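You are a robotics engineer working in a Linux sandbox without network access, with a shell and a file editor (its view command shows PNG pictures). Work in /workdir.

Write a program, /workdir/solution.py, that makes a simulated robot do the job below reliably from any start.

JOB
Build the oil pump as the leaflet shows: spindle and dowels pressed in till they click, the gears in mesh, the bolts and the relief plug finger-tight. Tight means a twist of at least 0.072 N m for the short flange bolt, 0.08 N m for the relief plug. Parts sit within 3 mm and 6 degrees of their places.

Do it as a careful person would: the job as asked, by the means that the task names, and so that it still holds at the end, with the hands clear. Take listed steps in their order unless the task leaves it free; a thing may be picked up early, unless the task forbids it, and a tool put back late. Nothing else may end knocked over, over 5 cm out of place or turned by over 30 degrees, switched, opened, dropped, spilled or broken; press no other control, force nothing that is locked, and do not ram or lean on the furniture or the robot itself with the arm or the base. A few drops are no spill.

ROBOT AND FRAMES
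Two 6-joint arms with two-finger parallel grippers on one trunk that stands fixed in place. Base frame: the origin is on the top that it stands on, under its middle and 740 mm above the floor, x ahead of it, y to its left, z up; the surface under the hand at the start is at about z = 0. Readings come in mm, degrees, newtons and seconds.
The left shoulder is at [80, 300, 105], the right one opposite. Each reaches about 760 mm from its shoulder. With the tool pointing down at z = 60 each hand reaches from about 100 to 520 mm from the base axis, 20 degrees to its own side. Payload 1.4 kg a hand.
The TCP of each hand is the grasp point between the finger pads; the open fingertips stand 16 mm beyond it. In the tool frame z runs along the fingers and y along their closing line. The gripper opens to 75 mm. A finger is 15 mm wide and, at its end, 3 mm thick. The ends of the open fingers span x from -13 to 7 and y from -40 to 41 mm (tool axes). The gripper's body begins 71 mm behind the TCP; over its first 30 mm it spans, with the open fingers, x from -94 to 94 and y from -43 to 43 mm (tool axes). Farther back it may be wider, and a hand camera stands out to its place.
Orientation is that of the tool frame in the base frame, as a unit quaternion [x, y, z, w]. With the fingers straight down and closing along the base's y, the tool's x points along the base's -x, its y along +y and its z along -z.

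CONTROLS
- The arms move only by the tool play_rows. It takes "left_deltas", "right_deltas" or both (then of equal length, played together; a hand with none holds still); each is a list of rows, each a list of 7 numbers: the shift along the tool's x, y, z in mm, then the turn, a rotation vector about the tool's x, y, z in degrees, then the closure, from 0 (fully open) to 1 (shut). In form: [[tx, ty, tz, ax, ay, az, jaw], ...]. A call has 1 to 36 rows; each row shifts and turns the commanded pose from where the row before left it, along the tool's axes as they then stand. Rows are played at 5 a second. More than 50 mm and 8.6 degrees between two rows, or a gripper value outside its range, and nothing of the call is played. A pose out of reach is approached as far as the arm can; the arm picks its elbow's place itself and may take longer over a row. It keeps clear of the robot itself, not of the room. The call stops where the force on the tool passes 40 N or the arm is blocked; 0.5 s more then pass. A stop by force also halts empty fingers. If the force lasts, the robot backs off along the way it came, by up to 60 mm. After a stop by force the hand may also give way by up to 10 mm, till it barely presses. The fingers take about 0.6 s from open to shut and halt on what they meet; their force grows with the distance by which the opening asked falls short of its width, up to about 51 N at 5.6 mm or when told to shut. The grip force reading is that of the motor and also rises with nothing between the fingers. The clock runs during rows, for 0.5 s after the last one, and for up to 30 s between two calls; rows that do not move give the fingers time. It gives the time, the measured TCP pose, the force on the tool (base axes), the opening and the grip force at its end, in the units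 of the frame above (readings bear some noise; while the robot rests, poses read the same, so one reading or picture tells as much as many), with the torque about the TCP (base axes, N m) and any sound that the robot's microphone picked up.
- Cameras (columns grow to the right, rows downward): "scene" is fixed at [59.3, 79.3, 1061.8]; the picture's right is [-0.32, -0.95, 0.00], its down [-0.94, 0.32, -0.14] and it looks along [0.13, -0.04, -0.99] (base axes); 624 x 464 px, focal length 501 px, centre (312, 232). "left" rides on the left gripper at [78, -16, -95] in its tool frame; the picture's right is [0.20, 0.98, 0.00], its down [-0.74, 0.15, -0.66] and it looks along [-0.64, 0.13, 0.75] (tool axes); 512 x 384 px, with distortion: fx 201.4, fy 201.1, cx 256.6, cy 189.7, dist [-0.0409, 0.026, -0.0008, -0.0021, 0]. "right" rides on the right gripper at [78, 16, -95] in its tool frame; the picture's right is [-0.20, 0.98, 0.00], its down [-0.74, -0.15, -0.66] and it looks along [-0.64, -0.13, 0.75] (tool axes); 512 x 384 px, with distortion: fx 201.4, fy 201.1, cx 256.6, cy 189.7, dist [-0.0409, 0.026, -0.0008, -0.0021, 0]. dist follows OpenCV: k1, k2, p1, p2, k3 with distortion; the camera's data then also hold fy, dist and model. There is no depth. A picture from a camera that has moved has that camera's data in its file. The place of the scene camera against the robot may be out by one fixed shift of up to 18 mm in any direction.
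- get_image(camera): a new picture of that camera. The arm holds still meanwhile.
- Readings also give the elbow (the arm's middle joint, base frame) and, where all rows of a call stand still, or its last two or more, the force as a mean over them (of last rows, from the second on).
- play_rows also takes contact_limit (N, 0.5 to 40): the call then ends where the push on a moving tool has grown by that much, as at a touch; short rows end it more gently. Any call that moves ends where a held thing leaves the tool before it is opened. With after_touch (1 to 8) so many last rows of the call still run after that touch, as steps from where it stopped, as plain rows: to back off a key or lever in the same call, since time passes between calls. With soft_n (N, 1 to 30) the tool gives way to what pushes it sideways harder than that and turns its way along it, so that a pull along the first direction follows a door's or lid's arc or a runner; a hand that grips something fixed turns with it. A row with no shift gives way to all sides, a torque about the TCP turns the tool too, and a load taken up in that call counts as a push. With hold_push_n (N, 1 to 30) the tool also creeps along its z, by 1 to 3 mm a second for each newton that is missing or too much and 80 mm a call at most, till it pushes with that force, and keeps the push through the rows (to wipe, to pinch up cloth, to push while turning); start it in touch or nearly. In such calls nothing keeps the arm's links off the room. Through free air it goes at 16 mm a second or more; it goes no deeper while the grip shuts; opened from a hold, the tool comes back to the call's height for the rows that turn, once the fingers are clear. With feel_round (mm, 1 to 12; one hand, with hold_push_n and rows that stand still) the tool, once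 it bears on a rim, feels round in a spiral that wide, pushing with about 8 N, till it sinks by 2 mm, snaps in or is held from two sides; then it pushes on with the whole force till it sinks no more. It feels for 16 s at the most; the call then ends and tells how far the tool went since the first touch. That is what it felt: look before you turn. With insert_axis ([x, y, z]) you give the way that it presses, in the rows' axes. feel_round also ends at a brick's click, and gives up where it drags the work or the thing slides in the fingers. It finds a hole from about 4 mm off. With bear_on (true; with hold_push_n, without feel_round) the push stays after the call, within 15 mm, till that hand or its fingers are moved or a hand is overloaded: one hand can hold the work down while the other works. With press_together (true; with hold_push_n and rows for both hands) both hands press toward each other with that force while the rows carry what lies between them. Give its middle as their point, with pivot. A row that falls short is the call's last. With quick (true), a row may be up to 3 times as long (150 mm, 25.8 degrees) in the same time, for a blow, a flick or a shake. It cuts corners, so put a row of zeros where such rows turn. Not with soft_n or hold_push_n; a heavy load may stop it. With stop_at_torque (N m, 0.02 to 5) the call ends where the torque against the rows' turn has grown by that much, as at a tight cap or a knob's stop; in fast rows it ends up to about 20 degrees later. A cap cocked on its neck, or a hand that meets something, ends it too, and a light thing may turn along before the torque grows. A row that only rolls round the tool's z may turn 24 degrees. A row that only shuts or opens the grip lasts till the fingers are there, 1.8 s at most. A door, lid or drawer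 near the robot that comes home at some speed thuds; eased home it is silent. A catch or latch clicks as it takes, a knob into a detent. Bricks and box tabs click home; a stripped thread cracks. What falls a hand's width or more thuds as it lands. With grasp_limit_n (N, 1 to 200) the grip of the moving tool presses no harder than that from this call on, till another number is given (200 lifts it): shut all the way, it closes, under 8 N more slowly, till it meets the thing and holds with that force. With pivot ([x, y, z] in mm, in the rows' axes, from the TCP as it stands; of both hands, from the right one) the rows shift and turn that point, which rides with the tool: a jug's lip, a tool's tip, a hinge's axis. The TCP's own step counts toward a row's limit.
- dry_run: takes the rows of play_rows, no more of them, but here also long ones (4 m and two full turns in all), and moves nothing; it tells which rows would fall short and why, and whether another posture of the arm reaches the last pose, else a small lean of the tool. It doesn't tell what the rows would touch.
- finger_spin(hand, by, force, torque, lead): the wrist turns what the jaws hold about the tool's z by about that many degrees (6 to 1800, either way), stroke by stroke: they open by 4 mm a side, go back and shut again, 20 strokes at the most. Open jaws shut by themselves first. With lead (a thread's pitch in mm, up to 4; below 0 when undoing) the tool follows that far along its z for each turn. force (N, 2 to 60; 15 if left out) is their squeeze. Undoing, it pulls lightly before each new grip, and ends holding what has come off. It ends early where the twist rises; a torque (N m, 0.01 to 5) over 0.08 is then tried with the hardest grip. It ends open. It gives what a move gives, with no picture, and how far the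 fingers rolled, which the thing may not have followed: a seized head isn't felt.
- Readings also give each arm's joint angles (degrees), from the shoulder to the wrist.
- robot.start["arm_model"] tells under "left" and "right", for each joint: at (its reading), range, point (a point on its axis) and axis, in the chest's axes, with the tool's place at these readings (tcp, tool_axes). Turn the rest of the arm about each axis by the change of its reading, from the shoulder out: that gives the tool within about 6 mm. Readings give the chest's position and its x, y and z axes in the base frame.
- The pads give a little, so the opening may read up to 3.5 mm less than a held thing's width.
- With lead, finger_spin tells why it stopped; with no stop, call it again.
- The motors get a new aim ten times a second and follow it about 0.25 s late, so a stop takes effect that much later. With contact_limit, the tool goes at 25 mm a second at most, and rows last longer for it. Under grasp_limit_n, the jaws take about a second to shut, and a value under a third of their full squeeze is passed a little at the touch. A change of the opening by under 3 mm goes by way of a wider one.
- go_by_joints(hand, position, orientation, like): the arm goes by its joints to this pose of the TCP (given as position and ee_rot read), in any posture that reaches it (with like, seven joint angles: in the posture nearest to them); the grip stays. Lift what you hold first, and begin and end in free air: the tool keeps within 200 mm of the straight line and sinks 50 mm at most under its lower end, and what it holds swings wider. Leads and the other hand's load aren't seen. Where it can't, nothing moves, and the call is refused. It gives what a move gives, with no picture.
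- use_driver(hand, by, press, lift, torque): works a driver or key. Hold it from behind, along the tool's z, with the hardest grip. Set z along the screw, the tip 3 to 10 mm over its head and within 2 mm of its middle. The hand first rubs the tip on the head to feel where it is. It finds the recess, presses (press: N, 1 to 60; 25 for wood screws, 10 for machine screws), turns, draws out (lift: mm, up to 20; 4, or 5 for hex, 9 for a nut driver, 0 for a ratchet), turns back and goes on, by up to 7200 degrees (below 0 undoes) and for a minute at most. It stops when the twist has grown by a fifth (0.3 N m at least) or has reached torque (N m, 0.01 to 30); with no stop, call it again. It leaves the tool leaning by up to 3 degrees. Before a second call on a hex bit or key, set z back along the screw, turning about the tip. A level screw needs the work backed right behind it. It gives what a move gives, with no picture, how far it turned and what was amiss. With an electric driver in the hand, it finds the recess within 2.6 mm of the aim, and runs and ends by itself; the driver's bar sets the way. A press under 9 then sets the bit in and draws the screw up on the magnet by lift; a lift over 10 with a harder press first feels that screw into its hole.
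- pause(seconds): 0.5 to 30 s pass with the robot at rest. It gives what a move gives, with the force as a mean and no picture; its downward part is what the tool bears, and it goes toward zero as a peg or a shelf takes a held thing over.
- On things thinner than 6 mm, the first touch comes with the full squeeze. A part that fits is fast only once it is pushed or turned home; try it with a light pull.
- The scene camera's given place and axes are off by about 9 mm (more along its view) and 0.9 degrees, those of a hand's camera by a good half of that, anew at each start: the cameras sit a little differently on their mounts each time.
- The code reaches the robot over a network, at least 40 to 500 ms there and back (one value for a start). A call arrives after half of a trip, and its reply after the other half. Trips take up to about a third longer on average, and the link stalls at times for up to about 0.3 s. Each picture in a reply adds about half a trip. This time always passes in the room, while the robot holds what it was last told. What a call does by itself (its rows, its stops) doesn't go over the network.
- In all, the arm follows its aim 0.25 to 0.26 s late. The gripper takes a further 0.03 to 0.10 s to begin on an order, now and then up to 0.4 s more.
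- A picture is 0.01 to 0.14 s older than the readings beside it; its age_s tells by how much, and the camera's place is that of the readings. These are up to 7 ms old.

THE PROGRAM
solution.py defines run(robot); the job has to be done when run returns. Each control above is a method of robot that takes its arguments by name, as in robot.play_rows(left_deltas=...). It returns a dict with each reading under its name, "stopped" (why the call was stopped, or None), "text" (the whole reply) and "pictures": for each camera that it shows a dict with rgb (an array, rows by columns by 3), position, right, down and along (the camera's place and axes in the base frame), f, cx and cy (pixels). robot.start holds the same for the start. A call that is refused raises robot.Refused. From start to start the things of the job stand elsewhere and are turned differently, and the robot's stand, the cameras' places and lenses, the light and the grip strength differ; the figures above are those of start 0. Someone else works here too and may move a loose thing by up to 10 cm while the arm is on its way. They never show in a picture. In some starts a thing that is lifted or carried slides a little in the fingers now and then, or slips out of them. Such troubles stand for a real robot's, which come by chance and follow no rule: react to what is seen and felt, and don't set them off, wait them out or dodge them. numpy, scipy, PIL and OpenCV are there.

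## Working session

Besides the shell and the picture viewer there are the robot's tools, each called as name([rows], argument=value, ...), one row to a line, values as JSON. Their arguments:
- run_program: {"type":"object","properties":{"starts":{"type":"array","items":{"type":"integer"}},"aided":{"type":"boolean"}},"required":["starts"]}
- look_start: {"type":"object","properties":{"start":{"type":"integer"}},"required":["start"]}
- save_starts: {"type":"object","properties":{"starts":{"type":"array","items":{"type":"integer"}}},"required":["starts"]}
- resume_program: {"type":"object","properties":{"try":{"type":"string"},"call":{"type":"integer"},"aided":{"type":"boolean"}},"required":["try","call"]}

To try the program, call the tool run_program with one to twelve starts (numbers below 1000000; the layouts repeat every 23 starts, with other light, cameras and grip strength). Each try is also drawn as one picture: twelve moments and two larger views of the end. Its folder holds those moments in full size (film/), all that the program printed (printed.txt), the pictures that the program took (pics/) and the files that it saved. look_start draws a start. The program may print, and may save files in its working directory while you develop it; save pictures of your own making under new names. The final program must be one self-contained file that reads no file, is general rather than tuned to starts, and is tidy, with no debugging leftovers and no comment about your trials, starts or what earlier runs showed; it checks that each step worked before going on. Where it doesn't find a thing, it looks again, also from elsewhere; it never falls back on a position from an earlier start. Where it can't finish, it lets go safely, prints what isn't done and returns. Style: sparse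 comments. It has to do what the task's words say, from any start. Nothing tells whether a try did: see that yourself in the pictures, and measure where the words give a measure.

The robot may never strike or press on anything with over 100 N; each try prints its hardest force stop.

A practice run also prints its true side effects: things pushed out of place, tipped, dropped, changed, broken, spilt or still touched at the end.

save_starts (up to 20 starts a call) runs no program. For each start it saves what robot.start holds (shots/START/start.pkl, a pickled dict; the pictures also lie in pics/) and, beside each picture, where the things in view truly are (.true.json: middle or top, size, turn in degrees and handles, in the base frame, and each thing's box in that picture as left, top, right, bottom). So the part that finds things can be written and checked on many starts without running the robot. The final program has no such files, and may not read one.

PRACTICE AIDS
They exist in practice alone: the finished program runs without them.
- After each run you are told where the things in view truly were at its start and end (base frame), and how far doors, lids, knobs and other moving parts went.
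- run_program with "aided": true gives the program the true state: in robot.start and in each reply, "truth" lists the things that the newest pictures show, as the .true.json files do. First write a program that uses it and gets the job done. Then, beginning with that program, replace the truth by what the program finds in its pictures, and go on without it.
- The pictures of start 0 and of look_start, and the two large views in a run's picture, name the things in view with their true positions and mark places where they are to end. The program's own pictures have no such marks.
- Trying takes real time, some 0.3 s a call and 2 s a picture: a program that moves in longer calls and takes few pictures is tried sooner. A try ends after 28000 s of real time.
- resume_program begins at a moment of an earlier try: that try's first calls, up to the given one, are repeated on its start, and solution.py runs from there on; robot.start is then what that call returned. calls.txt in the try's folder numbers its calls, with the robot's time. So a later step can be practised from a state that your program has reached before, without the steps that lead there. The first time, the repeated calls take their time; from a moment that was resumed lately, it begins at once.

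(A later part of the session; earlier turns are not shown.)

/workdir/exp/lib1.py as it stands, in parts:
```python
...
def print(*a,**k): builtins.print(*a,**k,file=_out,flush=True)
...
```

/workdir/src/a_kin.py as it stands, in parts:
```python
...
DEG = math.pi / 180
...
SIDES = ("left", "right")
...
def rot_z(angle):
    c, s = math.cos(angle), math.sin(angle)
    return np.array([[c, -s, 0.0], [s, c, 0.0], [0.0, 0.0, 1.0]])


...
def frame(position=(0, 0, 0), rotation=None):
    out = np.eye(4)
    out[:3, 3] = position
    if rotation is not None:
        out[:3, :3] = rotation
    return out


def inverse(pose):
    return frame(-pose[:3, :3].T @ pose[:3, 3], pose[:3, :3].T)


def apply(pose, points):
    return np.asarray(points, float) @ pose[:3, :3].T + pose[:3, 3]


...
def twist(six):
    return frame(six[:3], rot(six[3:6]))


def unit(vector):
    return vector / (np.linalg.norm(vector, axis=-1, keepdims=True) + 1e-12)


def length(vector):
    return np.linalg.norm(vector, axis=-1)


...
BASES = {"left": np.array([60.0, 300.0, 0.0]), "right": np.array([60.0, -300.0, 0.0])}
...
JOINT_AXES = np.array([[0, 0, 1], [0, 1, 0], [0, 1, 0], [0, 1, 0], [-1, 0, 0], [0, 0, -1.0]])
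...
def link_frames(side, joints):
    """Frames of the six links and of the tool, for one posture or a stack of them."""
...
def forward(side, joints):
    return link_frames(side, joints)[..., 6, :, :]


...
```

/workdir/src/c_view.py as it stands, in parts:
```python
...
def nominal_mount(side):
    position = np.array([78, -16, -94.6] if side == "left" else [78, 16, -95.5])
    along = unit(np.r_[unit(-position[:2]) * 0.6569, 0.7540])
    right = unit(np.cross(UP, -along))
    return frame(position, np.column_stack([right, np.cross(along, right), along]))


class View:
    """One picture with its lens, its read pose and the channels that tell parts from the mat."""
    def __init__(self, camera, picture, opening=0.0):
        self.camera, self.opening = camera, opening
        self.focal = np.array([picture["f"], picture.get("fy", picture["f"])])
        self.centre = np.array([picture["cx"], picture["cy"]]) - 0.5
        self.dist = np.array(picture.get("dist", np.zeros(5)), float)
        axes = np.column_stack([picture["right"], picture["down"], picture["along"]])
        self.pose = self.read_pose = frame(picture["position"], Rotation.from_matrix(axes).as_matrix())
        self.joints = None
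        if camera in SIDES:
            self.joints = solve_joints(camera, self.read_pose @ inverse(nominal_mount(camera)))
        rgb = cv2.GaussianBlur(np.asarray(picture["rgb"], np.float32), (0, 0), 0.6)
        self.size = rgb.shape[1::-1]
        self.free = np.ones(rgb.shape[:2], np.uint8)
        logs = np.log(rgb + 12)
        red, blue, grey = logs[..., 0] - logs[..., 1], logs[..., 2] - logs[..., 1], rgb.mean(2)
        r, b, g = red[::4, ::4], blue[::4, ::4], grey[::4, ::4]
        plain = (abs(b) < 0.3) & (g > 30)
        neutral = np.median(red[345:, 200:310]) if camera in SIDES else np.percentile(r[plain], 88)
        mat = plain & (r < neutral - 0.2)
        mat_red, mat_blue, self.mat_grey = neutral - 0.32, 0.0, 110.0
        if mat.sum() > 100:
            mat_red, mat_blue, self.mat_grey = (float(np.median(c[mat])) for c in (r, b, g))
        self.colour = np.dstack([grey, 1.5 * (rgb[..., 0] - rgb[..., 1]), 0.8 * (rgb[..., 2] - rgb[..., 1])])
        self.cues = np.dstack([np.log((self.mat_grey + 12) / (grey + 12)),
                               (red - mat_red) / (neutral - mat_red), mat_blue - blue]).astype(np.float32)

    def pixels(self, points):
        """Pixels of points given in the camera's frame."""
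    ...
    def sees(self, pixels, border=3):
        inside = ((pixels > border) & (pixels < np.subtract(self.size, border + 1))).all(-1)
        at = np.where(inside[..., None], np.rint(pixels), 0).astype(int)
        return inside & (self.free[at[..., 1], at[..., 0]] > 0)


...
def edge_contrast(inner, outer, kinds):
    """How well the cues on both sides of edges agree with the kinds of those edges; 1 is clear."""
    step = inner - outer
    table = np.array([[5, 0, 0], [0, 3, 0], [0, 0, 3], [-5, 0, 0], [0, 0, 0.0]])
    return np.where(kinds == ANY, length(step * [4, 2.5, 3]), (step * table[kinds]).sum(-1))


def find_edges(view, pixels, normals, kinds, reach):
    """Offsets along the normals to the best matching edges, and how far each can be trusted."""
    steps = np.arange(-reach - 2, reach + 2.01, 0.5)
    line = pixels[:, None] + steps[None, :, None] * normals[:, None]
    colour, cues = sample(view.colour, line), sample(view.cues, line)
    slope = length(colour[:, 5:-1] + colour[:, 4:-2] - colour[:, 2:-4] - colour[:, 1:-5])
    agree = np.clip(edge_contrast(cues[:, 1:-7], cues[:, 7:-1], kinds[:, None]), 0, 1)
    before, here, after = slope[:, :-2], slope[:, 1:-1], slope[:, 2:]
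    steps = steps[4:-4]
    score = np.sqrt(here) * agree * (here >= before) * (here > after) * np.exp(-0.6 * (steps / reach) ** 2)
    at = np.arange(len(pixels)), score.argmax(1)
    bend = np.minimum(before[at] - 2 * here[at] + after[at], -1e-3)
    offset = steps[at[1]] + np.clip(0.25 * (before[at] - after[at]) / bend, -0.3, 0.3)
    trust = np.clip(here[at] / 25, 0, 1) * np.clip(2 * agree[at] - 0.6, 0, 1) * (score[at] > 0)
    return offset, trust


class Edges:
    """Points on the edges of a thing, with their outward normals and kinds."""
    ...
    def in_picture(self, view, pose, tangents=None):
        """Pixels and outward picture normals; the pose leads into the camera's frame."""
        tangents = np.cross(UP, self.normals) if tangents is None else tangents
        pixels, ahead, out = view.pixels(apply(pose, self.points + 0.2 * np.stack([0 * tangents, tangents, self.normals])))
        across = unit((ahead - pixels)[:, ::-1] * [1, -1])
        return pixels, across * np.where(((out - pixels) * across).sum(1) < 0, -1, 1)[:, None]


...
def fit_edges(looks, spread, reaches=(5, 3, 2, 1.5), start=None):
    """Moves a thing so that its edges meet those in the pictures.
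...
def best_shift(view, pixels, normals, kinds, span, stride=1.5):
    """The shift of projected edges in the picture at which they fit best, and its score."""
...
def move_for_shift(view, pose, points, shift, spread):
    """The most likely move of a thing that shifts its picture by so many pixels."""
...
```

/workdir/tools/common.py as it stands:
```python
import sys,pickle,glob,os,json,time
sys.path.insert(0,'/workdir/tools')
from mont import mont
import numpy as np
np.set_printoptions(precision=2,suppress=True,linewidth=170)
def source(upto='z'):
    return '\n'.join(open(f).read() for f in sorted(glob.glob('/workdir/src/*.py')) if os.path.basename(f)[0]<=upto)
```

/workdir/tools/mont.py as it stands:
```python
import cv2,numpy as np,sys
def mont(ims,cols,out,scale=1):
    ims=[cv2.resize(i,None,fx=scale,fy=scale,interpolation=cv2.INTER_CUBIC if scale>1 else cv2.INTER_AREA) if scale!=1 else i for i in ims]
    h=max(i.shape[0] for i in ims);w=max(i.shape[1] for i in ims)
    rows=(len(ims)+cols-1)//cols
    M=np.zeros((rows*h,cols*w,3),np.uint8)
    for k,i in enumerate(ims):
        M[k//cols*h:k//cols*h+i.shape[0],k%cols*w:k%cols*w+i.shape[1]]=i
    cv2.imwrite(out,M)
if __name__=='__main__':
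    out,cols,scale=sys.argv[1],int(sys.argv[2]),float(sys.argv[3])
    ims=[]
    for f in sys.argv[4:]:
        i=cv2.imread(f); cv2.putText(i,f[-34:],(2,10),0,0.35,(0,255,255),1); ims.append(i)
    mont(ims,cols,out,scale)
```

View /workdir/v/a.png

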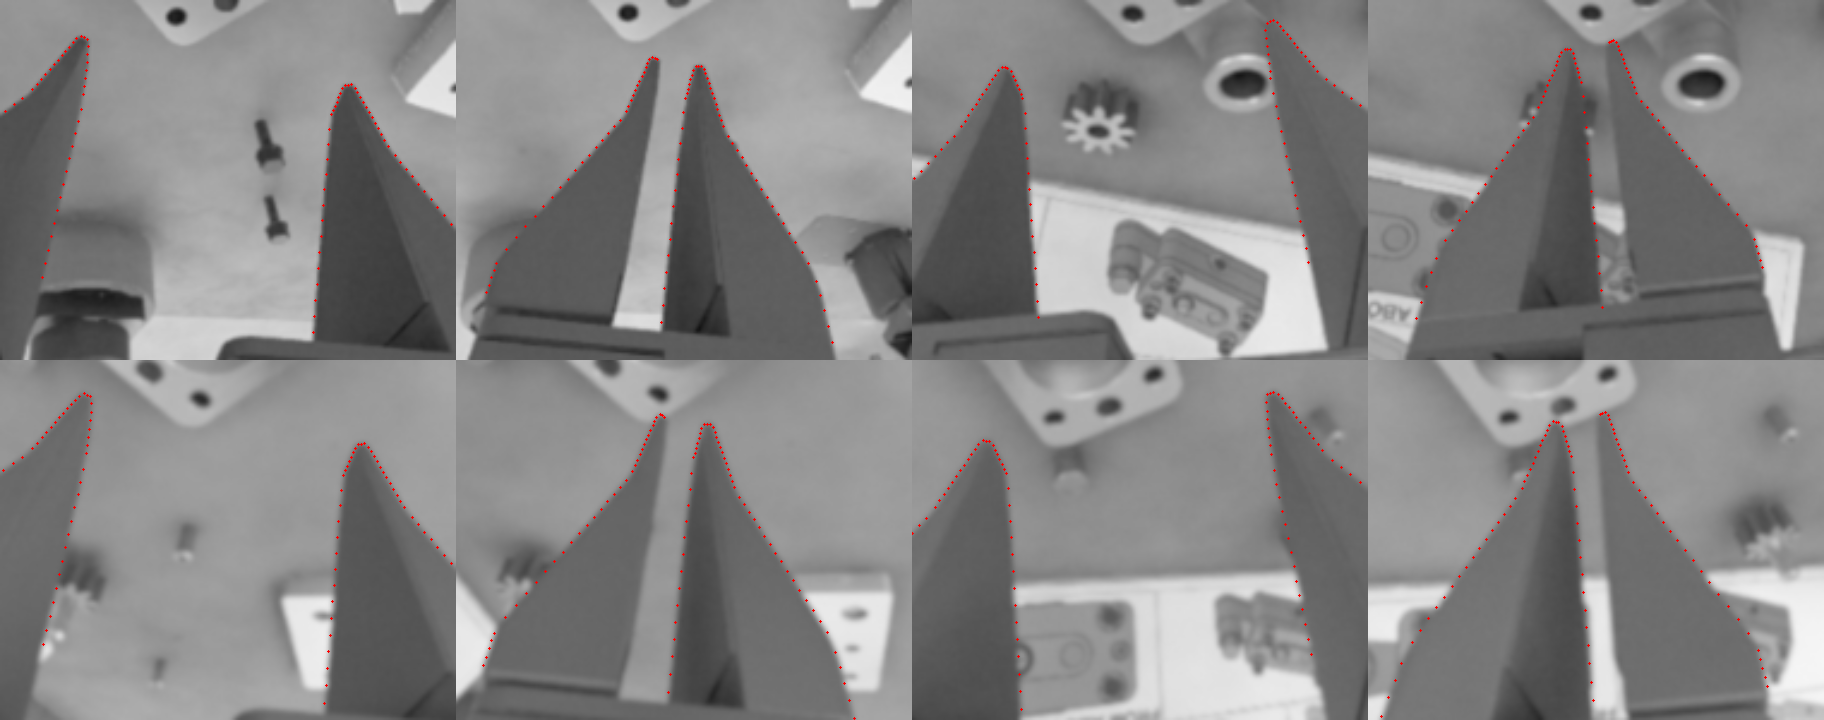

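```bash
cd /workdir; cat > src/d_shapes.py <<'E'


# ------------------------------------------------------------------ shapes

# Outlines of the left hand's fingers as its camera sees them, y counted from the pad's face.
FINGER_OUTLINES = np.array([
    [[5.8, -25.2, -61.2], [5.9, -25.15, -53.7], [5.7, -7.55, -11.7], [5.65, -2.6, 15.9],
     [4.0, 0.0, 17.35], [-12.2, 0.1, 10.0], [-46.4, -1.9, -31.1]],
    [[4.1, 25.0, -64.2], [5.4, 23.45, -48.6], [5.9, 7.55, -11.7], [5.85, 2.65, 15.45],
     [4.5, 0.35, 16.05], [-7.5, 0.05, 14.55], [-52.6, 2.3, -37.0]]])


def finger_corners(side, opening):
    corners = FINGER_OUTLINES + np.array([-0.5, 0.5])[:, None, None] * [0, opening, 0]
    return corners * [1, 1 if side == "left" else -1, 1]


def finger_edges(side, opening, kind=ANY):
    points, normals, tangents = [], [], []
    eye = nominal_mount(side)[:3, 3]
    for corners, inner_from in zip(finger_corners(side, opening), (45, 9)):
        counts = (5, 16, 12, 3) + ((7, 14) if opening >= inner_from else ())
        for a, b, count in zip(corners, corners[1:], counts):
            points += [a + (b - a) * (k + 0.75) / (count + 0.5) for k in range(count)]
            tangents += [unit(b - a)] * count
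            normals += [unit(np.cross(a - eye, b - a)) * np.sign(corners[0, 1])] * count
    return Edges(points, normals, kind), np.array(tangents)


def paint(mask, pixels, value, grow=0):
    hull = cv2.convexHull(np.rint(np.clip(pixels, -2000, 2000) * 8).astype(np.int32))
    cv2.fillConvexPoly(mask, hull, value, shift=3)
    if grow:
        cv2.polylines(mask, [hull], True, value, 2 * grow, shift=3)


def box_corners(low, high):
    return np.array(list(itertools.product(*zip(low, high))), float)


def hide_gripper(view, mount, grow=3):
    half = max(view.opening / 2 + 27, 45)
    hulls = [box_corners((-95, -half, -64), (6, half, -54)), box_corners((-95, -85, -150), (-20, 85, -60))]
    for corners in finger_corners(view.camera, view.opening):
        pad = np.array([[6, corners[4, 1], -12], [6, corners[4, 1], -60]])
        hulls += [np.vstack([corners[2:], pad]), np.vstack([corners[:3], corners[6:], pad])]
    for hull in hulls:
        paint(view.free, view.pixels(apply(inverse(mount), hull)), 0, grow)


def carried(pose):
    """Matrix that turns a small move in a pose's own frame into one in its parent's frame."""
    out = np.zeros((6, 6))
    out[:3, :3] = out[3:, 3:] = pose[:3, :3]
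    out[:3, 3:] = np.cross(pose[:3, 3], pose[:3, :3].T).T
    return out


def camera_spread(camera_pose, shift, turn):
    """The doubt about a camera's pose, as a covariance of moves in the frame it is given in."""
    gain = carried(camera_pose) * np.r_[[shift] * 3, [turn] * 3]
    return gain @ gain.T


def find_mount(views):
    """The true place of a hand camera on its gripper, from the fingers' outlines."""
    side = views[0].camera
    pose, spread = inverse(nominal_mount(side)), camera_spread(nominal_mount(side), 5.0, 0.4 * DEG)
    looks = [(view, pose, *finger_edges(side, view.opening)) for view in views]
    fits = []
    for view, depth in itertools.product(views[:3], (-7, 0, 7)):
        edges, tangents = finger_edges(side, view.opening, DARK)
        back = np.r_[depth * pose[2, :3], 0, 0, 0]
        shift, _ = best_shift(view, *edges.in_picture(view, pose @ twist(back), tangents), edges.kinds, 21)
        start = back + move_for_shift(view, pose @ twist(back), edges.points, shift, spread)
        fits.append(fit_edges(looks[:4], spread, (5, 3, 2), start))
    move, _, found = fit_edges(looks, spread, (2, 1.5, 1.5), max(fits, key=lambda fit: fit[2])[0])
    return inverse(pose @ twist(move)), found
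E
cat > tools/geo.py <<'E'
from common import *
exec(source('d'))
def body(g):
    e=rounded_rim(54,29,36,g[0],SOLID)
    for a in(-1,1):
        for b in(-1,1): e+=ring(a*g[1],b*g[2],36,g[3],DARK)
        e+=ring(a*g[4],0,36,g[5],DARK)
        r=ring(a*g[6],0,36,19.5,ANY,2.5);r=r[a*r.normals[:,0]>-0.7];r.points=r.points+r.normals*(g[7]-19.5);e+=r
        e+=ring(a*g[6],0,g[8],g[9+(a>0)],DARK)
    return e+ring(g[11],0,g[12],g[13],DARK)
def cover(g):
    e=rounded_rim(54,29,10,g[0],SOLID)
    for a in(-1,1):
        for b in(-1,1): e+=ring(a*g[1],b*g[2],g[3],g[4],DARK)
        e+=ring(a*g[5],0,g[6],g[7],DARK)
    return e+ring(-g[8],0,g[9],g[10],BRASS)+ring(g[8],0,g[11],g[12],DARK)
def bh(g):
    e=rounded_rim(72,42,22,g[0],BRIGHT)
    for i in range(5): e+=ring(g[1+3*i],g[2+3*i],22,g[3+3*i],DARK)
    return e
def ph(g):
    e=rounded_rim(70,46,14,g[0],BRIGHT)
    for i in range(5): e+=ring(g[1+3*i],g[2+3*i],14,g[3+3*i],DARK)
    return e
_ring=ring
def ring(x,y,z,r,k,sp=None):
    e=_ring(x,y,z,19.5 if sp else 6,k,sp or 1.6);e.points=e.points+e.normals*(r-(19.5 if sp else 6));return e
_rr=rounded_rim
def rounded_rim(a,b,z,c,k):
    e=_rr(a,b,z,7,k);cr=abs(e.normals[:,:2]).min(1)>.1
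    e.points[cr,:2]=(np.sign(e.normals[cr,:2])*[a-c,b-c]+c*e.normals[cr,:2]);return e
O={'oil pump body':(body,[7,44,19,4.5,45,5.3,16,19.5,16,6.3,6.3,79,50,8.5],-19.5),'pump cover':(cover,[7,44,19,12,4.7,45,10,5.3,16,15,7,15,9.5],0),
'short bolt holder':(bh,[6,-46,23,4.5,0,23,4.5,48,0,9,-46,-23,4.5,0,-23,4.5],0),'pump parts holder':(ph,[6,-46,24,6.6,46,24,6.6,46,-24,8.5,-46,-24,5.6,0,-24,5.6],0)}
G={k:np.array(v[1],float) for k,v in O.items()}
if os.path.exists('G.pkl'): G=pickle.load(open('G.pkl','rb'))
def vis(name,e,P):
    eye=inverse(P)[:3,3];keep=np.ones(len(e.points),bool)
    if name=='oil pump body':
        low=e.points[:,2]<30;at=e.points+(eye-e.points)*((36-e.points[:,2])/(eye[2]-e.points[:,2]))[:,None]
        keep=~low|(np.hypot(abs(at[:,0])-16,at[:,1])<17)
    return keep
if __name__=='__main__':
  obs=[];mounts={}
  for s in (0,10,18,5):
    st,log=pickle.load(open(f'runs/009_start{s}/log.pkl','rb'))
    for side in SIDES:
        ds=[d for d in log if d['side']==side and d['tag']!='scene']
        vs=[View(side,d['pictures'][side],d[side+'_gripper_width']) for d in ds]
        M,f=find_mount(vs[::3]+vs[-6:]);mounts[s,side]=M;print(s,side,f,M[:3,3])
        for v,d in zip(vs,ds):
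            hide_gripper(v,M);v.pose=forward(side,v.joints)@M;v.s=s;v.tag=d['tag'];v.time=d['time_s']
            for t in st['truth']:
                if t['name'] not in O: continue
                fn,_,off=O[t['name']];e=fn(G[t['name']])
                W=frame([*t['centre'][:2],0],rot_z(t['yaw']*DEG))@frame([off,0,0]);P=inverse(v.pose)@W
                e=e[vis(t['name'],e,P)]
                px,n=e.in_picture(v,P)
                if v.sees(px).mean()<0.5 or length(P[:3,3])>480: continue
                sp=camera_spread(inverse(P),8,3*DEG)
                sh,sc=best_shift(v,px,n,e.kinds,30,2)
                m,inf,f=fit_edges([(v,P,e,None)],sp,(7,5,4,3,2,1.5),move_for_shift(v,P,e.points,sh,sp))
                obs.append(dict(v=v,name=t['name'],P=P@twist(m),f=f,W=W,sp=sp,inf=inf))
  ims=[]
  for name,(fn,_,_) in O.items():
    g=G[name];ob=[o for o in obs if o['name']==name]
    for it in range(5):
        e0=fn(g);dP=np.array([(fn(g+0.01*d).points-e0.points)/0.01 for d in np.eye(len(g))])
        H=np.eye(len(g))*.1;b=np.zeros(len(g));thr=np.median([o['f'] for o in ob])*.8
        for o in ob:
            v=o['v'];k=vis(name,e0,o['P']);m,o['inf'],o['f']=fit_edges([(v,o['P'],e0[k],None)],o['sp'],(3,2,1.5));o['P']=P=o['P']@twist(m)
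            if o['f']<thr: continue
            px,n=e0.in_picture(v,P);of,tr=find_edges(v,px,n,e0.kinds,3 if it<2 else 1.5)
            sl=((v.pixels(apply(P,e0.points+0.1*np.eye(3)[:,None]))-px)*n).sum(-1).T/0.1
            J=np.hstack([(dP*sl).sum(-1).T,sl,np.cross(e0.points,sl)]);w=tr*k*v.sees(px)/(1+(of/(1.5 if it<2 else .5))**2)
            Hk=J.T@(J*w[:,None]);gk=J.T@(w*of);N=len(g)
            S=Hk[:N,N:]@np.linalg.inv(Hk[N:,N:]+np.linalg.inv(o['sp']));H+=Hk[:N,:N]-S@Hk[N:,:N];b+=gk[:N]-S@gk[N:]
        g+=np.linalg.solve(H,b)
    print(name,len(ob),np.percentile([o['f'] for o in ob],[5,25,50,90]),g)
    for o in sorted(ob,key=lambda o:length(o['P'][:3,3]))[1:13:3]:
        v=o['v'];px,n=fn(g).in_picture(v,o['P']);c=px.mean(0);k=2.2
        im=cv2.cvtColor(cv2.warpAffine(v.colour[...,0].astype(np.uint8),np.array([[k,0,230-k*c[0]],[0,k,170-k*c[1]]]),(460,340)),8)
        for p in px: cv2.circle(im,tuple(np.rint((p-c)*k+[230,170]).astype(int)),0,(0,0,255),-1)
        ims.append(im)
  mont(ims,4,'v/a.png')
  pickle.dump(G,open('G.pkl','wb'))
  pickle.dump(([dict(s=o['v'].s,side=o['v'].camera,q=o['v'].joints,time=o['v'].time,tag=o['v'].tag,**{k:o[k] for k in('name','P','f','W','inf')}) for o in obs],mounts),open('obs.pkl','wb'))
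E
python3 tools/geo.py | tail -4;  time python3 tools/geo.py
```

```text
oil pump body 182 [0.86 0.89 0.91 0.96] [ 9.31 39.   19.96  3.85 44.46  4.94 15.94 19.46 16.01  5.92  5.99 77.78 51.11  8.1 ]
pump cover 143 [0.63 0.67 0.7  0.76] [ 9.61 43.81 19.01 11.23  4.62 44.37 10.24  4.81 15.89 15.07  6.15 15.96  9.62]
short bolt holder 102 [0.7  0.99 1.   1.  ] [  5.71 -45.89  22.83   3.93  -0.02  22.85   3.99  47.83   0.02   8.07 -45.92 -22.94   3.97  -0.06 -22.95   4.01]
pump parts holder 74 [0.96 0.99 1.   1.  ] [  5.73 -45.78  22.84   5.97  45.92  22.85   5.99  45.9  -24.84   8.11 -45.84 -24.92   5.06   0.1  -24.92   5.04]
0 left 0.9012738853503185 [  82.93  -13.39 -100.37]
0 right 0.9133554083885209 [  78.15   18.31 -102.45]
10 left 0.9 [ 78.53 -13.75 -96.42]
10 right 0.9100441501103753 [ 74.65  20.51 -91.42]
18 left 0.9315673289183223 [ 85.68 -19.52 -96.59]
18 right 0.9249448123620309 [ 71.6   15.34 -92.18]
5 left 0.886411889596603 [ 81.89 -21.76 -98.97]
5 right 0.9260485651214128 [ 85.2   20.76 -93.77]
oil pump body 182 [0.86 0.89 0.92 0.96] [ 9.31 38.98 19.96  3.87 44.46  4.94 15.94 19.47 15.99  5.92  5.99 77.78 51.11  8.1 ]
pump cover 143 [0.64 0.67 0.7  0.76] [ 9.6  43.81 19.03 10.76  4.48 44.37 10.22  4.81 15.89 15.06  6.15 15.94  9.62]
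short bolt holder 102 [0.75 0.99 1.   1.  ] [  5.71 -45.88  22.83   3.93  -0.02  22.85   3.99  47.83   0.02   8.07 -45.91 -22.94   3.97  -0.06 -22.94   4.01]
pump parts holder 74 [0.96 0.99 1.   1.  ] [  5.73 -45.78  22.84   5.97  45.92  22.85   5.99  45.9  -24.85   8.11 -45.84 -24.92   5.06   0.1  -24.92   5.04]
real	0m45.043s
user	0m43.470s
sys	0m2.748s
```

View /workdir/v/a.png

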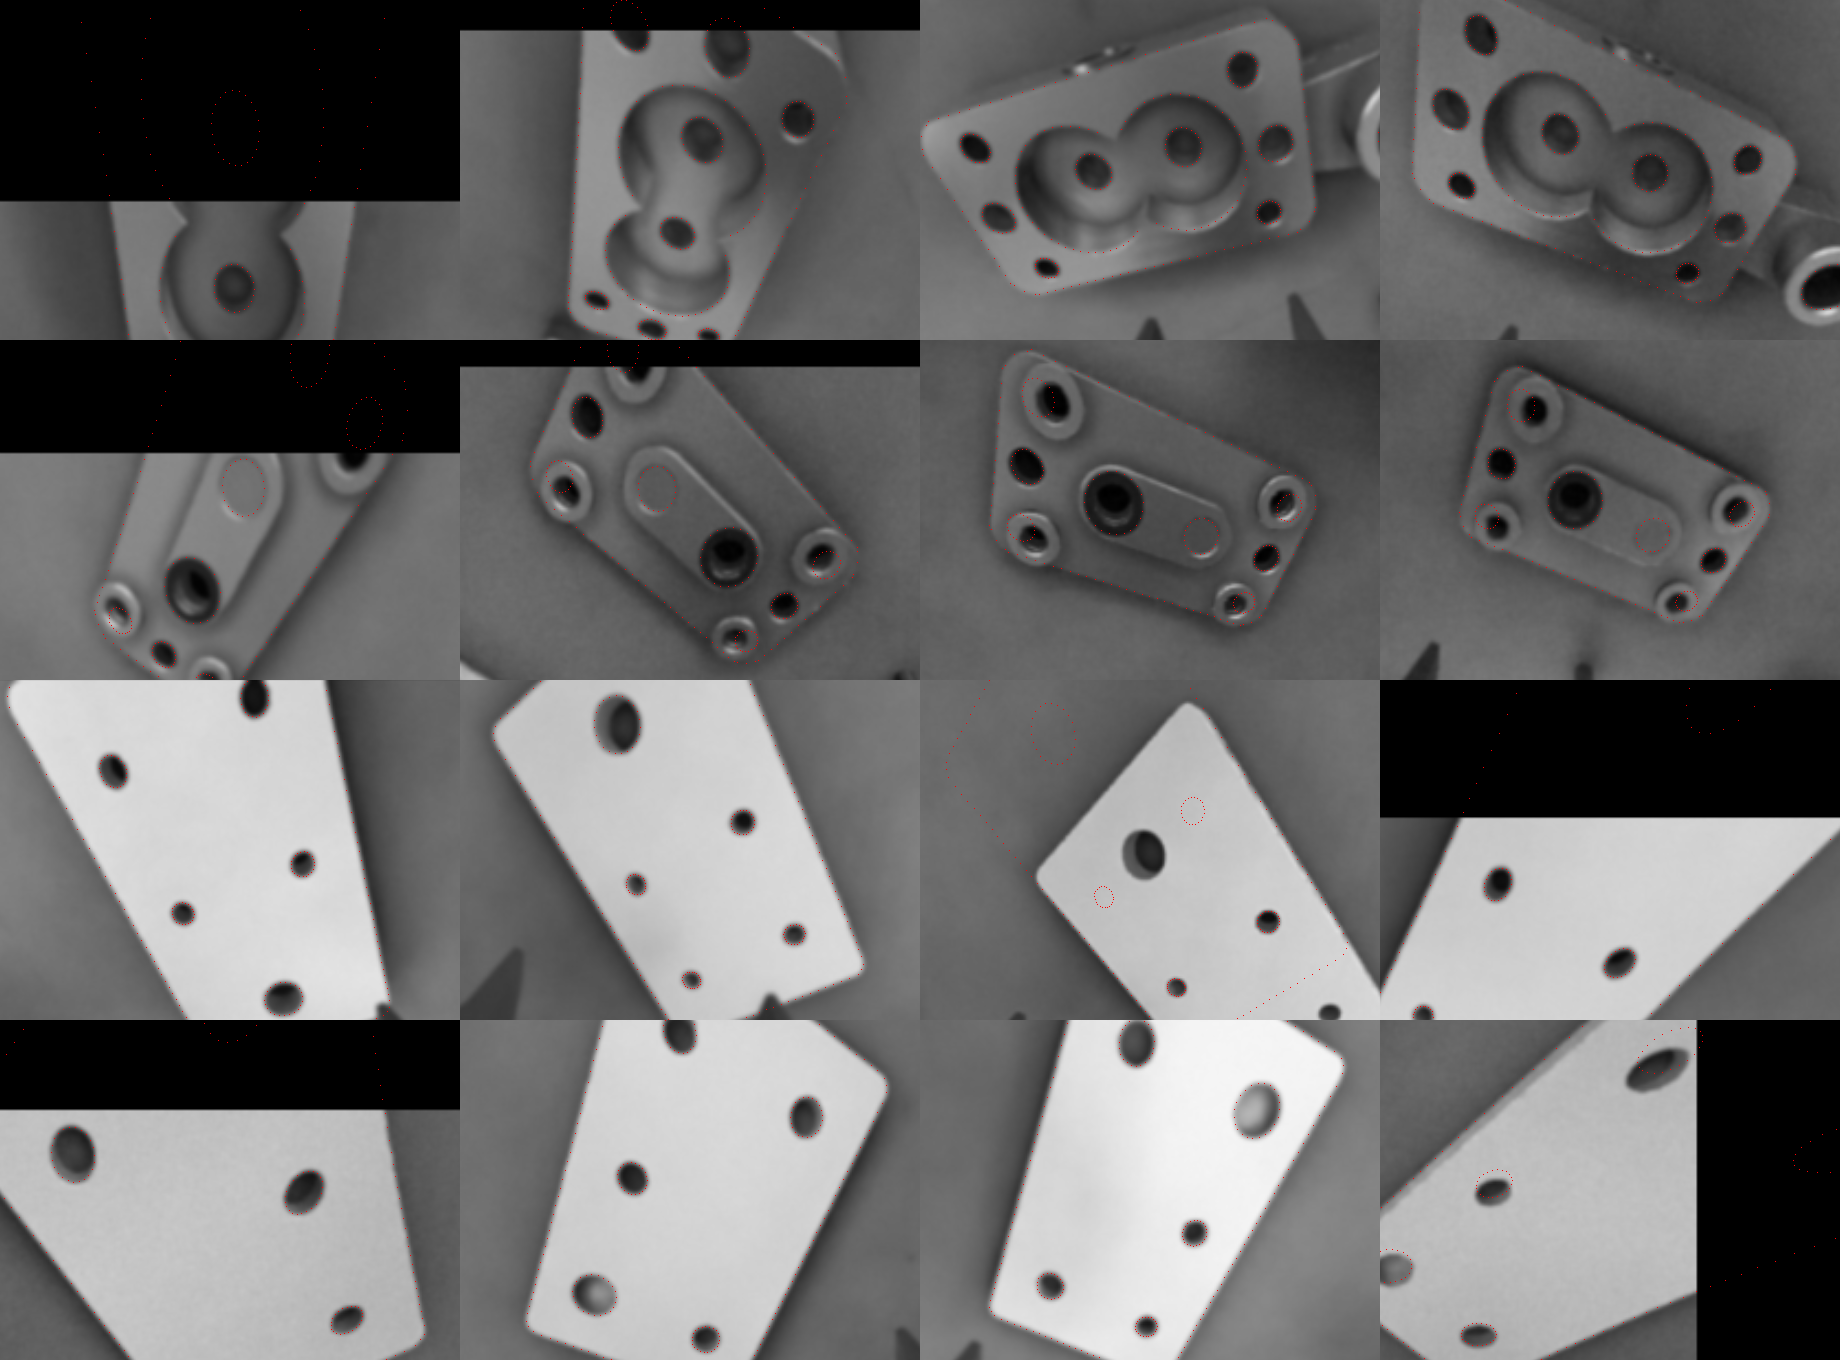

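```bash
cd /workdir; rm G.pkl; sed -i 's/36/35/g; s/\[7,44,19,4.5,45,5.3,16,19.5,16,6.3,6.3,79,50,8.5\]/[9,39,20,3.9,44.5,5,16,19.5,15,6,6,78,50,8.1]/; s/\[7,44,19,12,4.7,45,10,5.3,16,15,7,15,9.5\]/[9,39,20,11,4.3,44.5,10,5,16,15,6.1,15,9.6]/' tools/geo.py; python3 tools/geo.py | tail -4
cp src/c_view.py /tmp/c_view_gamma.py; cp obs.pkl obs_gamma.pkl
python3 - <<'E'
s=open('src/c_view.py').read()
s=s.replace('''        rgb = cv2.GaussianBlur(np.asarray(picture["rgb"], np.float32), (0, 0), 0.6)
''','''        light = cv2.GaussianBlur((np.asarray(picture["rgb"], np.float32) / 100) ** 2.2, (0, 0), 0.6)
        rgb = 100 * light ** (1 / 2.2)
''')
s=s.replace('''np.dstack([grey, 1.5 * (rgb[..., 0] - rgb[..., 1]), 0.8 * (rgb[..., 2] - rgb[..., 1])])''','''np.dstack([light.mean(2), 1.5 * (light[..., 0] - light[..., 1]), 0.8 * (light[..., 2] - light[..., 1])])''')
s=s.replace('''    agree = np.clip(edge_contrast(cues[:, 1:-7], cues[:, 7:-1], kinds[:, None]), 0, 1)
''','''    gain = 45 * (colour[:, 4:-4, 0] + 0.03) ** -0.55
    agree = np.clip(edge_contrast(cues[:, 1:-7], cues[:, 7:-1], kinds[:, None]), 0, 1)
''').replace("np.sqrt(here) *","np.sqrt(gain * here) *").replace("here[at] / 25","gain[at] * here[at] / 25")
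open('src/c_view.py','w').write(s)
E
python3 tools/geo.py | tail -4
cat > tools/err.py <<'E'
from common import *
exec(source('d'))
obs,mounts=pickle.load(open(sys.argv[1],'rb'))
MASS=np.array([0,1.4,1.0,0.45,0.4,0.75]);COM=np.array([[0,0,0],[0,0,130],[-55,0,120],[-55,0,55],[0,0,0],[0,0,70.]])
def grav(side,q):
    F=link_frames(side,q)[...,:6,:,:];c=np.einsum('...kij,kj->...ki',F[...,:3,:3],COM)+F[...,:3,3]
    ax=np.einsum('...kij,kj->...ki',F[...,:3,:3],JOINT_AXES);t=[]
    for k in range(6):
        m=(np.cross(c[...,k:,:]-F[...,k,None,:3,3],[0,0,-9.81e-3])*MASS[k:,None]).sum(-2);t.append((m*ax[...,k,:]).sum(-1))
    return np.stack(t,-1)
names=['oil pump body','pump cover','short bolt holder','pump parts holder']
def model(side,x,q,M):
    g=grav(side,q)
    qq=q+(x[:6]+x[6:12]*g+x[24:30]*np.tanh(g/0.1)+x[30:36]*q+x[36:42]*np.sin(q)+x[42:48]*np.cos(q)+x[48:54]*np.sin(2*q)+x[54:60]*np.cos(2*q))*DEG
    B=frame(BASES[side])@twist(x[12:18]*[1,1,1,DEG,DEG,DEG])@frame(-BASES[side])
    return B@forward(side,qq)@M@twist(x[18:24]*[1,1,1,DEG,DEG,DEG])
def fit(s,side,sig):
    ob=[o for o in obs if o['s']==s and o['side']==side and o['f']>(0.93 if 'holder' in o['name'] else 0.8) and o['tag']!='jaw']
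    q=np.array([o['q'] for o in ob]);P=np.array([o['P'] for o in ob]);W=np.array([o['W'] for o in ob]);idx=[names.index(o['name']) for o in ob]
    Ls=np.array([np.linalg.cholesky(o['inf']/300+1e-9*np.eye(6)).T for o in ob]);on=sig>0
    def res(z,raw=False):
        x=np.zeros(len(sig));x[on]=z[12:]*sig[on]
        D=np.array([frame([a,b,0],rot_z(c*DEG)) for a,b,c in z[:12].reshape(4,3)*.35])
        Er=np.linalg.inv(model(side,x,q,mounts[s,side])@P)@W@D[idx]
        e=np.hstack([Er[:,:3,3],Rotation.from_matrix(Er[:,:3,:3]).as_rotvec()])
        r=np.einsum('nij,nj->ni',Ls,e)
        if raw: return x,r,e,ob
        return np.r_[r.ravel()/0.2,z]
    z=optimize.least_squares(res,np.zeros(12+on.sum())).x
    z=optimize.least_squares(res,z,loss='soft_l1',f_scale=2).x
    return res(z,True)
def S(**k):
    sig=np.zeros(60);pos=dict(off=0,sag=6,base=12,cam=18,lash=24,gain=30,s1=36,c1=42,s2=48,c2=54)
    for n,v in k.items(): sig[pos[n]:pos[n]+6]=v
    return sig
if __name__=='__main__':
  for lab,sig in [('off',S(off=3,cam=.5)),('sag',S(off=3,sag=1,cam=.5)),('base',S(off=3,sag=1,cam=.5,base=2)),('lash',S(off=3,sag=1,cam=.5,lash=1)),('gain',S(off=3,sag=1,cam=.5,gain=1)),('all',S(off=3,sag=1,cam=1,gain=1,lash=1,base=2,s1=1,c1=1,s2=1,c2=1))]:
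    R=[fit(s,side,sig) for s in(0,10,18,5) for side in SIDES]
    print(lab,np.array([np.median(length(r[1])) for r in R]))
    if lab in('sag',):
        for r in R: print('   ',r[0][sig>0])
E
python3 tools/err.py obs.pkl
```

```text
oil pump body 181 [0.86 0.89 0.92 0.96] [ 9.31 38.98 19.96  3.87 44.46  4.94 15.94 19.47 14.99  5.92  5.99 77.78 50.11  8.1 ]
pump cover 143 [0.82 0.88 0.91 0.95] [ 9.62 38.89 19.83 15.05  4.23 44.38 10.25  4.81 15.87 15.06  6.15 16.    9.63]
short bolt holder 102 [0.7  0.99 1.   1.  ] [  5.71 -45.89  22.83   3.93  -0.02  22.85   3.99  47.83   0.02   8.07 -45.92 -22.94   3.97  -0.06 -22.95   4.01]
pump parts holder 74 [0.96 0.99 1.   1.  ] [  5.73 -45.78  22.84   5.97  45.92  22.85   5.99  45.9  -24.84   8.11 -45.84 -24.92   5.06   0.1  -24.92   5.04]
oil pump body 181 [0.87 0.9  0.93 0.97] [ 9.15 39.12 20.05  4.17 44.62  5.18 15.99 19.68 14.96  6.11  6.18 78.13 50.03  8.5 ]
pump cover 143 [0.79 0.87 0.9  0.95] [ 9.43 39.04 19.94 15.03  4.55 44.56 10.21  5.18 15.88 15.09  6.21 16.03  9.88]
short bolt holder 101 [0.9 1.  1.  1. ] [  5.46 -46.06  22.98   4.31   0.    23.     4.34  48.03   0.01   8.46 -46.06 -23.01   4.34  -0.02 -23.03   4.36]
pump parts holder 74 [0.97 1.   1.   1.  ] [  5.43 -46.04  22.96   6.31  46.04  23.     6.34  46.   -25.01   8.38 -46.07 -25.02   5.37  -0.   -25.02   5.37]
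off [0.53 0.44 0.46 0.61 0.46 0.52 0.43 0.38]
sag [0.54 0.43 0.39 0.66 0.45 0.44 0.41 0.29]
    [-1.65 -1.16 -2.   -3.37 -0.02 -0.73 -0.    0.1   0.38 -0.29  0.24  0.    0.01  0.49  0.78  0.12  0.05 -0.2 ]
    [-0.1   0.82 -3.57  1.31 -1.05 -0.85 -0.   -0.    0.49  0.06  0.94 -0.   -0.04 -0.73 -0.07 -0.06  0.03  0.1 ]
    [-0.47 -1.58  1.78 -1.37 -0.03  0.44 -0.    0.11 -0.14  0.46  0.41 -0.    0.11  0.5  -0.29  0.08  0.05 -0.34]
    [-0.1  -2.25 -0.57 -2.3   1.77 -0.24 -0.    0.17  0.29  0.35  1.99 -0.    0.03  1.39  0.54  0.28  0.1   0.08]
    [ 0.45  0.64 -0.21  1.41  0.57  0.82  0.    0.01  0.03  0.24  0.19  0.    0.02 -0.1  -1.22 -0.23  0.04  0.06]
    [-0.13 -0.82 -0.81 -0.09  0.12 -2.69 -0.    0.11  0.22  0.5   1.29 -0.    0.23  0.36  0.01  0.08  0.1  -0.41]
    [-1.74 -1.36  0.4  -3.16  1.03 -2.18 -0.    0.11  0.03  0.13  1.78  0.    0.1   1.26 -0.41  0.11  0.04 -0.2 ]
    [ 1.   -0.79 -0.14 -0.95 -2.25 -1.77  0.    0.06  0.07  0.43  1.01 -0.   -0.02 -0.02 -0.5   0.08 -0.02  0.07]
base [0.37 0.31 0.26 0.37 0.33 0.28 0.32 0.28]
lash [0.47 0.45 0.3  0.62 0.44 0.39 0.41 0.27]
gain [0.54 0.4  0.35 0.51 0.46 0.41 0.36 0.3 ]
all [0.29 0.24 0.18 0.29 0.24 0.22 0.23 0.23]
```

```bash
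cd /workdir
cat > tools/err2.py <<'E'
exec(open('tools/err.py').read().split('if __name__')[0])
for lab,sig in [('base+lash',S(off=3,sag=.5,cam=.5,base=2,lash=.3)),('base+lash+gain',S(off=3,sag=.5,cam=.5,base=2,lash=.3,gain=.5)),('base+lash+s1',S(off=3,sag=.5,cam=.5,base=2,lash=.3,s1=.5,c1=.5))]:
    R=[fit(s,side,sig) for s in(0,10,18,5) for side in SIDES]
    print(lab,np.array([np.median(length(r[1])) for r in R]))
    X=np.array([r[0] for r in R])
    for n,p in dict(off=0,sag=6,base=12,cam=18,lash=24,gain=30,s1=36,c1=42).items():
        if sig[p]: print('  ',n,X[:,p:p+6].mean(0),X[:,p:p+6].std(0))
    if lab=='base+lash':
        print(X[:,12:18])
        e=np.vstack([[e for e,o in zip(r[2],r[3]) if o['tag']==o['name']==names[0]] for r in R])*[1,1,1,57,57,57]
        print('close body residual',e.mean(0),e.std(0),np.median(abs(e),0))
E
python3 tools/err2.py obs.pkl
```

```text
base+lash [0.35 0.31 0.2  0.32 0.29 0.23 0.31 0.24]
   off [-0.05  0.14 -0.12 -1.62 -0.   -0.89] [0.26 0.53 0.53 1.92 1.17 1.14]
   sag [-0.    0.04  0.07  0.31  0.46  0.  ] [0.   0.01 0.07 0.11 0.45 0.  ]
   base [-3.68 -0.62  0.75 -0.07 -0.78 -0.02] [8.23 1.83 1.49 0.36 0.28 0.11]
   cam [ 0.04  0.09  0.05  0.09  0.03 -0.06] [0.06 0.2  0.28 0.05 0.03 0.12]
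   lash [-0.    0.   -0.    0.21  0.11  0.  ] [0.   0.01 0.01 0.07 0.13 0.  ]
[[-17.73  -3.3    1.43   0.66  -0.42   0.06]
 [  4.75   1.22  -2.34   0.05  -0.77   0.05]
 [ -3.22   0.72   2.83  -0.15  -0.77  -0.03]
 [ -8.65  -1.35   1.81   0.01  -1.03  -0.22]
 [  8.67  -0.26  -0.51  -0.56  -1.21  -0.07]
 [  1.43  -2.48   1.48  -0.38  -0.57   0.01]
 [-12.02  -1.84   0.88  -0.32  -1.04  -0.14]
 [ -2.64   2.34   0.43   0.16  -0.39   0.17]]
close body residual [ 0.09  0.04  0.46  0.06 -0.04 -0.  ] [0.4  0.45 0.36 0.19 0.29 0.11] [0.27 0.26 0.46 0.15 0.18 0.08]
base+lash+gain [0.34 0.31 0.19 0.31 0.27 0.24 0.26 0.23]
   off [-0.03  0.09 -0.05 -1.24 -0.01 -0.89] [0.27 0.51 0.61 1.48 1.17 1.13]
   sag [-0.    0.04  0.05  0.25  0.09 -0.  ] [0.   0.03 0.09 0.16 0.13 0.  ]
   base [-3.5  -0.7   0.15 -0.06 -0.77 -0.01] [8.25 1.81 0.86 0.37 0.28 0.12]
   cam [ 0.04 -0.02  0.16  0.09  0.03 -0.06] [0.06 0.18 0.28 0.06 0.03 0.12]
   lash [-0.    0.   -0.    0.2   0.08 -0.  ] [0.   0.01 0.01 0.07 0.13 0.  ]
   gain [ 0.05 -0.   -0.05 -0.16 -0.28 -0.03] [0.04 0.19 0.1  0.28 0.21 0.03]
base+lash+s1 [0.32 0.26 0.18 0.27 0.26 0.23 0.27 0.23]
   off [-0.08  0.02 -0.01 -1.64  0.02 -0.88] [0.4  0.47 0.4  1.56 1.2  1.11]
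   sag [-0.    0.05  0.04  0.25  0.12 -0.  ] [0.   0.02 0.06 0.16 0.11 0.  ]
   base [-3.33 -0.7  -0.14 -0.1  -0.79 -0.03] [8.08 1.97 1.01 0.34 0.26 0.18]
   cam [ 0.03  0.02  0.16  0.1   0.03 -0.05] [0.06 0.16 0.26 0.06 0.04 0.12]
   lash [-0.    0.   -0.    0.18  0.08  0.  ] [0.   0.   0.   0.07 0.13 0.  ]
   s1 [ 0.1  -0.07 -0.09  0.19 -0.28 -0.04] [0.3  0.12 0.17 0.24 0.23 0.05]
   c1 [ 0.05  0.02  0.07  0.29 -0.04 -0.02] [0.27 0.23 0.1  0.24 0.4  0.07]
```

```bash
cd /workdir; python3 - <<'E'
s=open('tools/err2.py').read().split('\n')
s[1]="for lab,sig in [('t',S(off=3,sag=.5,cam=.5,base=[15,15,15,0,0,0])),('t+lash',S(off=3,sag=.5,cam=.5,base=[15,15,15,0,0,0],lash=.3)),('base+lash',S(off=3,sag=.5,cam=.5,base=[15,15,15,2,2,0],lash=.3)),('base+lash+s1',S(off=3,sag=.5,cam=.5,base=[15,15,15,2,2,0],lash=.3,gain=.5,s1=.5,c1=.5))]:"
open('tools/err2.py','w').write('\n'.join(s).replace("print(X[:,12:18])","print(np.hstack([X[:,:6],X[:,12:18]]))"))
E
python3 tools/err2.py obs.pkl
```

```text
t [0.45 0.37 0.29 0.47 0.44 0.42 0.36 0.29]
   off [-0.07 -0.22 -0.39 -1.36  0.02 -0.88] [0.38 0.33 1.39 2.01 1.17 1.21]
   sag [-0.    0.05  0.12  0.33  0.84  0.  ] [0.   0.02 0.18 0.18 0.36 0.  ]
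   base [-3.82 -0.56  1.99  0.    0.    0.  ] [8.4  1.68 2.86 0.   0.   0.  ]
   cam [ 0.05  0.11 -0.25  0.04  0.03 -0.06] [0.08 0.23 0.56 0.11 0.04 0.19]
t+lash [0.4  0.38 0.26 0.43 0.4  0.39 0.35 0.26]
   off [-0.07 -0.24 -0.19 -1.6   0.01 -0.87] [0.37 0.32 1.14 2.03 1.17 1.22]
   sag [0.   0.05 0.1  0.27 0.46 0.  ] [0.   0.02 0.15 0.11 0.62 0.  ]
   base [-3.83 -0.52  2.41  0.    0.    0.  ] [8.44 1.78 2.64 0.   0.   0.  ]
   cam [ 0.04  0.02 -0.1   0.04  0.03 -0.05] [0.08 0.23 0.41 0.1  0.04 0.19]
   lash [ 0.   -0.   -0.    0.2   0.09  0.  ] [0.   0.   0.01 0.05 0.14 0.  ]
base+lash [0.34 0.33 0.19 0.31 0.29 0.24 0.31 0.24]
   off [-0.07  0.17 -0.07 -1.65 -0.   -0.89] [0.37 0.52 0.62 1.97 1.17 1.13]
   sag [-0.    0.04  0.06  0.32  0.46 -0.  ] [0.   0.01 0.08 0.11 0.46 0.  ]
   base [-3.74 -0.62  0.99 -0.07 -0.77  0.  ] [8.41 1.91 2.02 0.36 0.28 0.  ]
   cam [ 0.04  0.06  0.07  0.1   0.03 -0.06] [0.06 0.16 0.27 0.05 0.03 0.12]
   lash [ 0.    0.   -0.    0.21  0.11  0.  ] [0.   0.01 0.01 0.07 0.13 0.  ]
[[  0.23  -0.61  -0.03  -4.57  -0.13  -0.72 -18.01  -3.4    1.9    0.66  -0.41   0.  ]
 [  0.17   0.11  -1.45   1.05  -0.87  -0.81   5.     1.32  -3.26   0.06  -0.78   0.  ]
 [ -0.08   0.23   0.95  -2.11  -0.27   0.46  -3.4    0.79   3.66  -0.16  -0.74   0.  ]
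 [ -0.72   0.29  -0.04  -3.05   1.91  -0.27  -8.87  -1.4    2.64  -0.01  -0.99   0.  ]
 [ -0.26   1.08  -0.16   1.16   0.34   0.78   8.85  -0.26  -0.64  -0.57  -1.22   0.  ]
 [  0.04  -0.08  -0.07  -0.64   0.32  -2.52   1.5   -2.58   1.94  -0.37  -0.59   0.  ]
 [ -0.44   0.72   0.16  -3.67   0.98  -2.28 -12.23  -1.91   1.15  -0.32  -1.03   0.  ]
 [  0.53  -0.4    0.06  -1.4   -2.3   -1.72  -2.8    2.44   0.56   0.16  -0.38   0.  ]]
close body residual [ 0.08  0.04  0.45  0.07 -0.03 -0.  ] [0.39 0.45 0.36 0.18 0.28 0.11] [0.26 0.25 0.46 0.13 0.18 0.08]
base+lash+s1 [0.32 0.26 0.18 0.27 0.26 0.22 0.28 0.24]
   off [-0.08 -0.02  0.02 -1.37  0.03 -0.88] [0.55 0.38 0.59 1.6  1.19 1.11]
   sag [-0.    0.05  0.03  0.22  0.07  0.  ] [0.   0.03 0.05 0.18 0.08 0.  ]
   base [-3.33 -0.67 -0.59 -0.1  -0.79  0.  ] [8.38 2.17 2.74 0.34 0.27 0.  ]
   cam [ 0.03  0.03  0.18  0.1   0.03 -0.05] [0.06 0.13 0.25 0.05 0.04 0.12]
   lash [ 0.   -0.    0.    0.18  0.08 -0.  ] [0.   0.   0.01 0.07 0.13 0.  ]
   gain [ 0.01 -0.03 -0.03 -0.14 -0.17  0.03] [0.07 0.13 0.09 0.15 0.14 0.05]
   s1 [ 0.09 -0.07 -0.08  0.22 -0.15 -0.07] [0.32 0.11 0.18 0.22 0.12 0.11]
   c1 [ 0.01  0.02  0.04  0.23 -0.05 -0.01] [0.27 0.2  0.09 0.22 0.41 0.07]
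```

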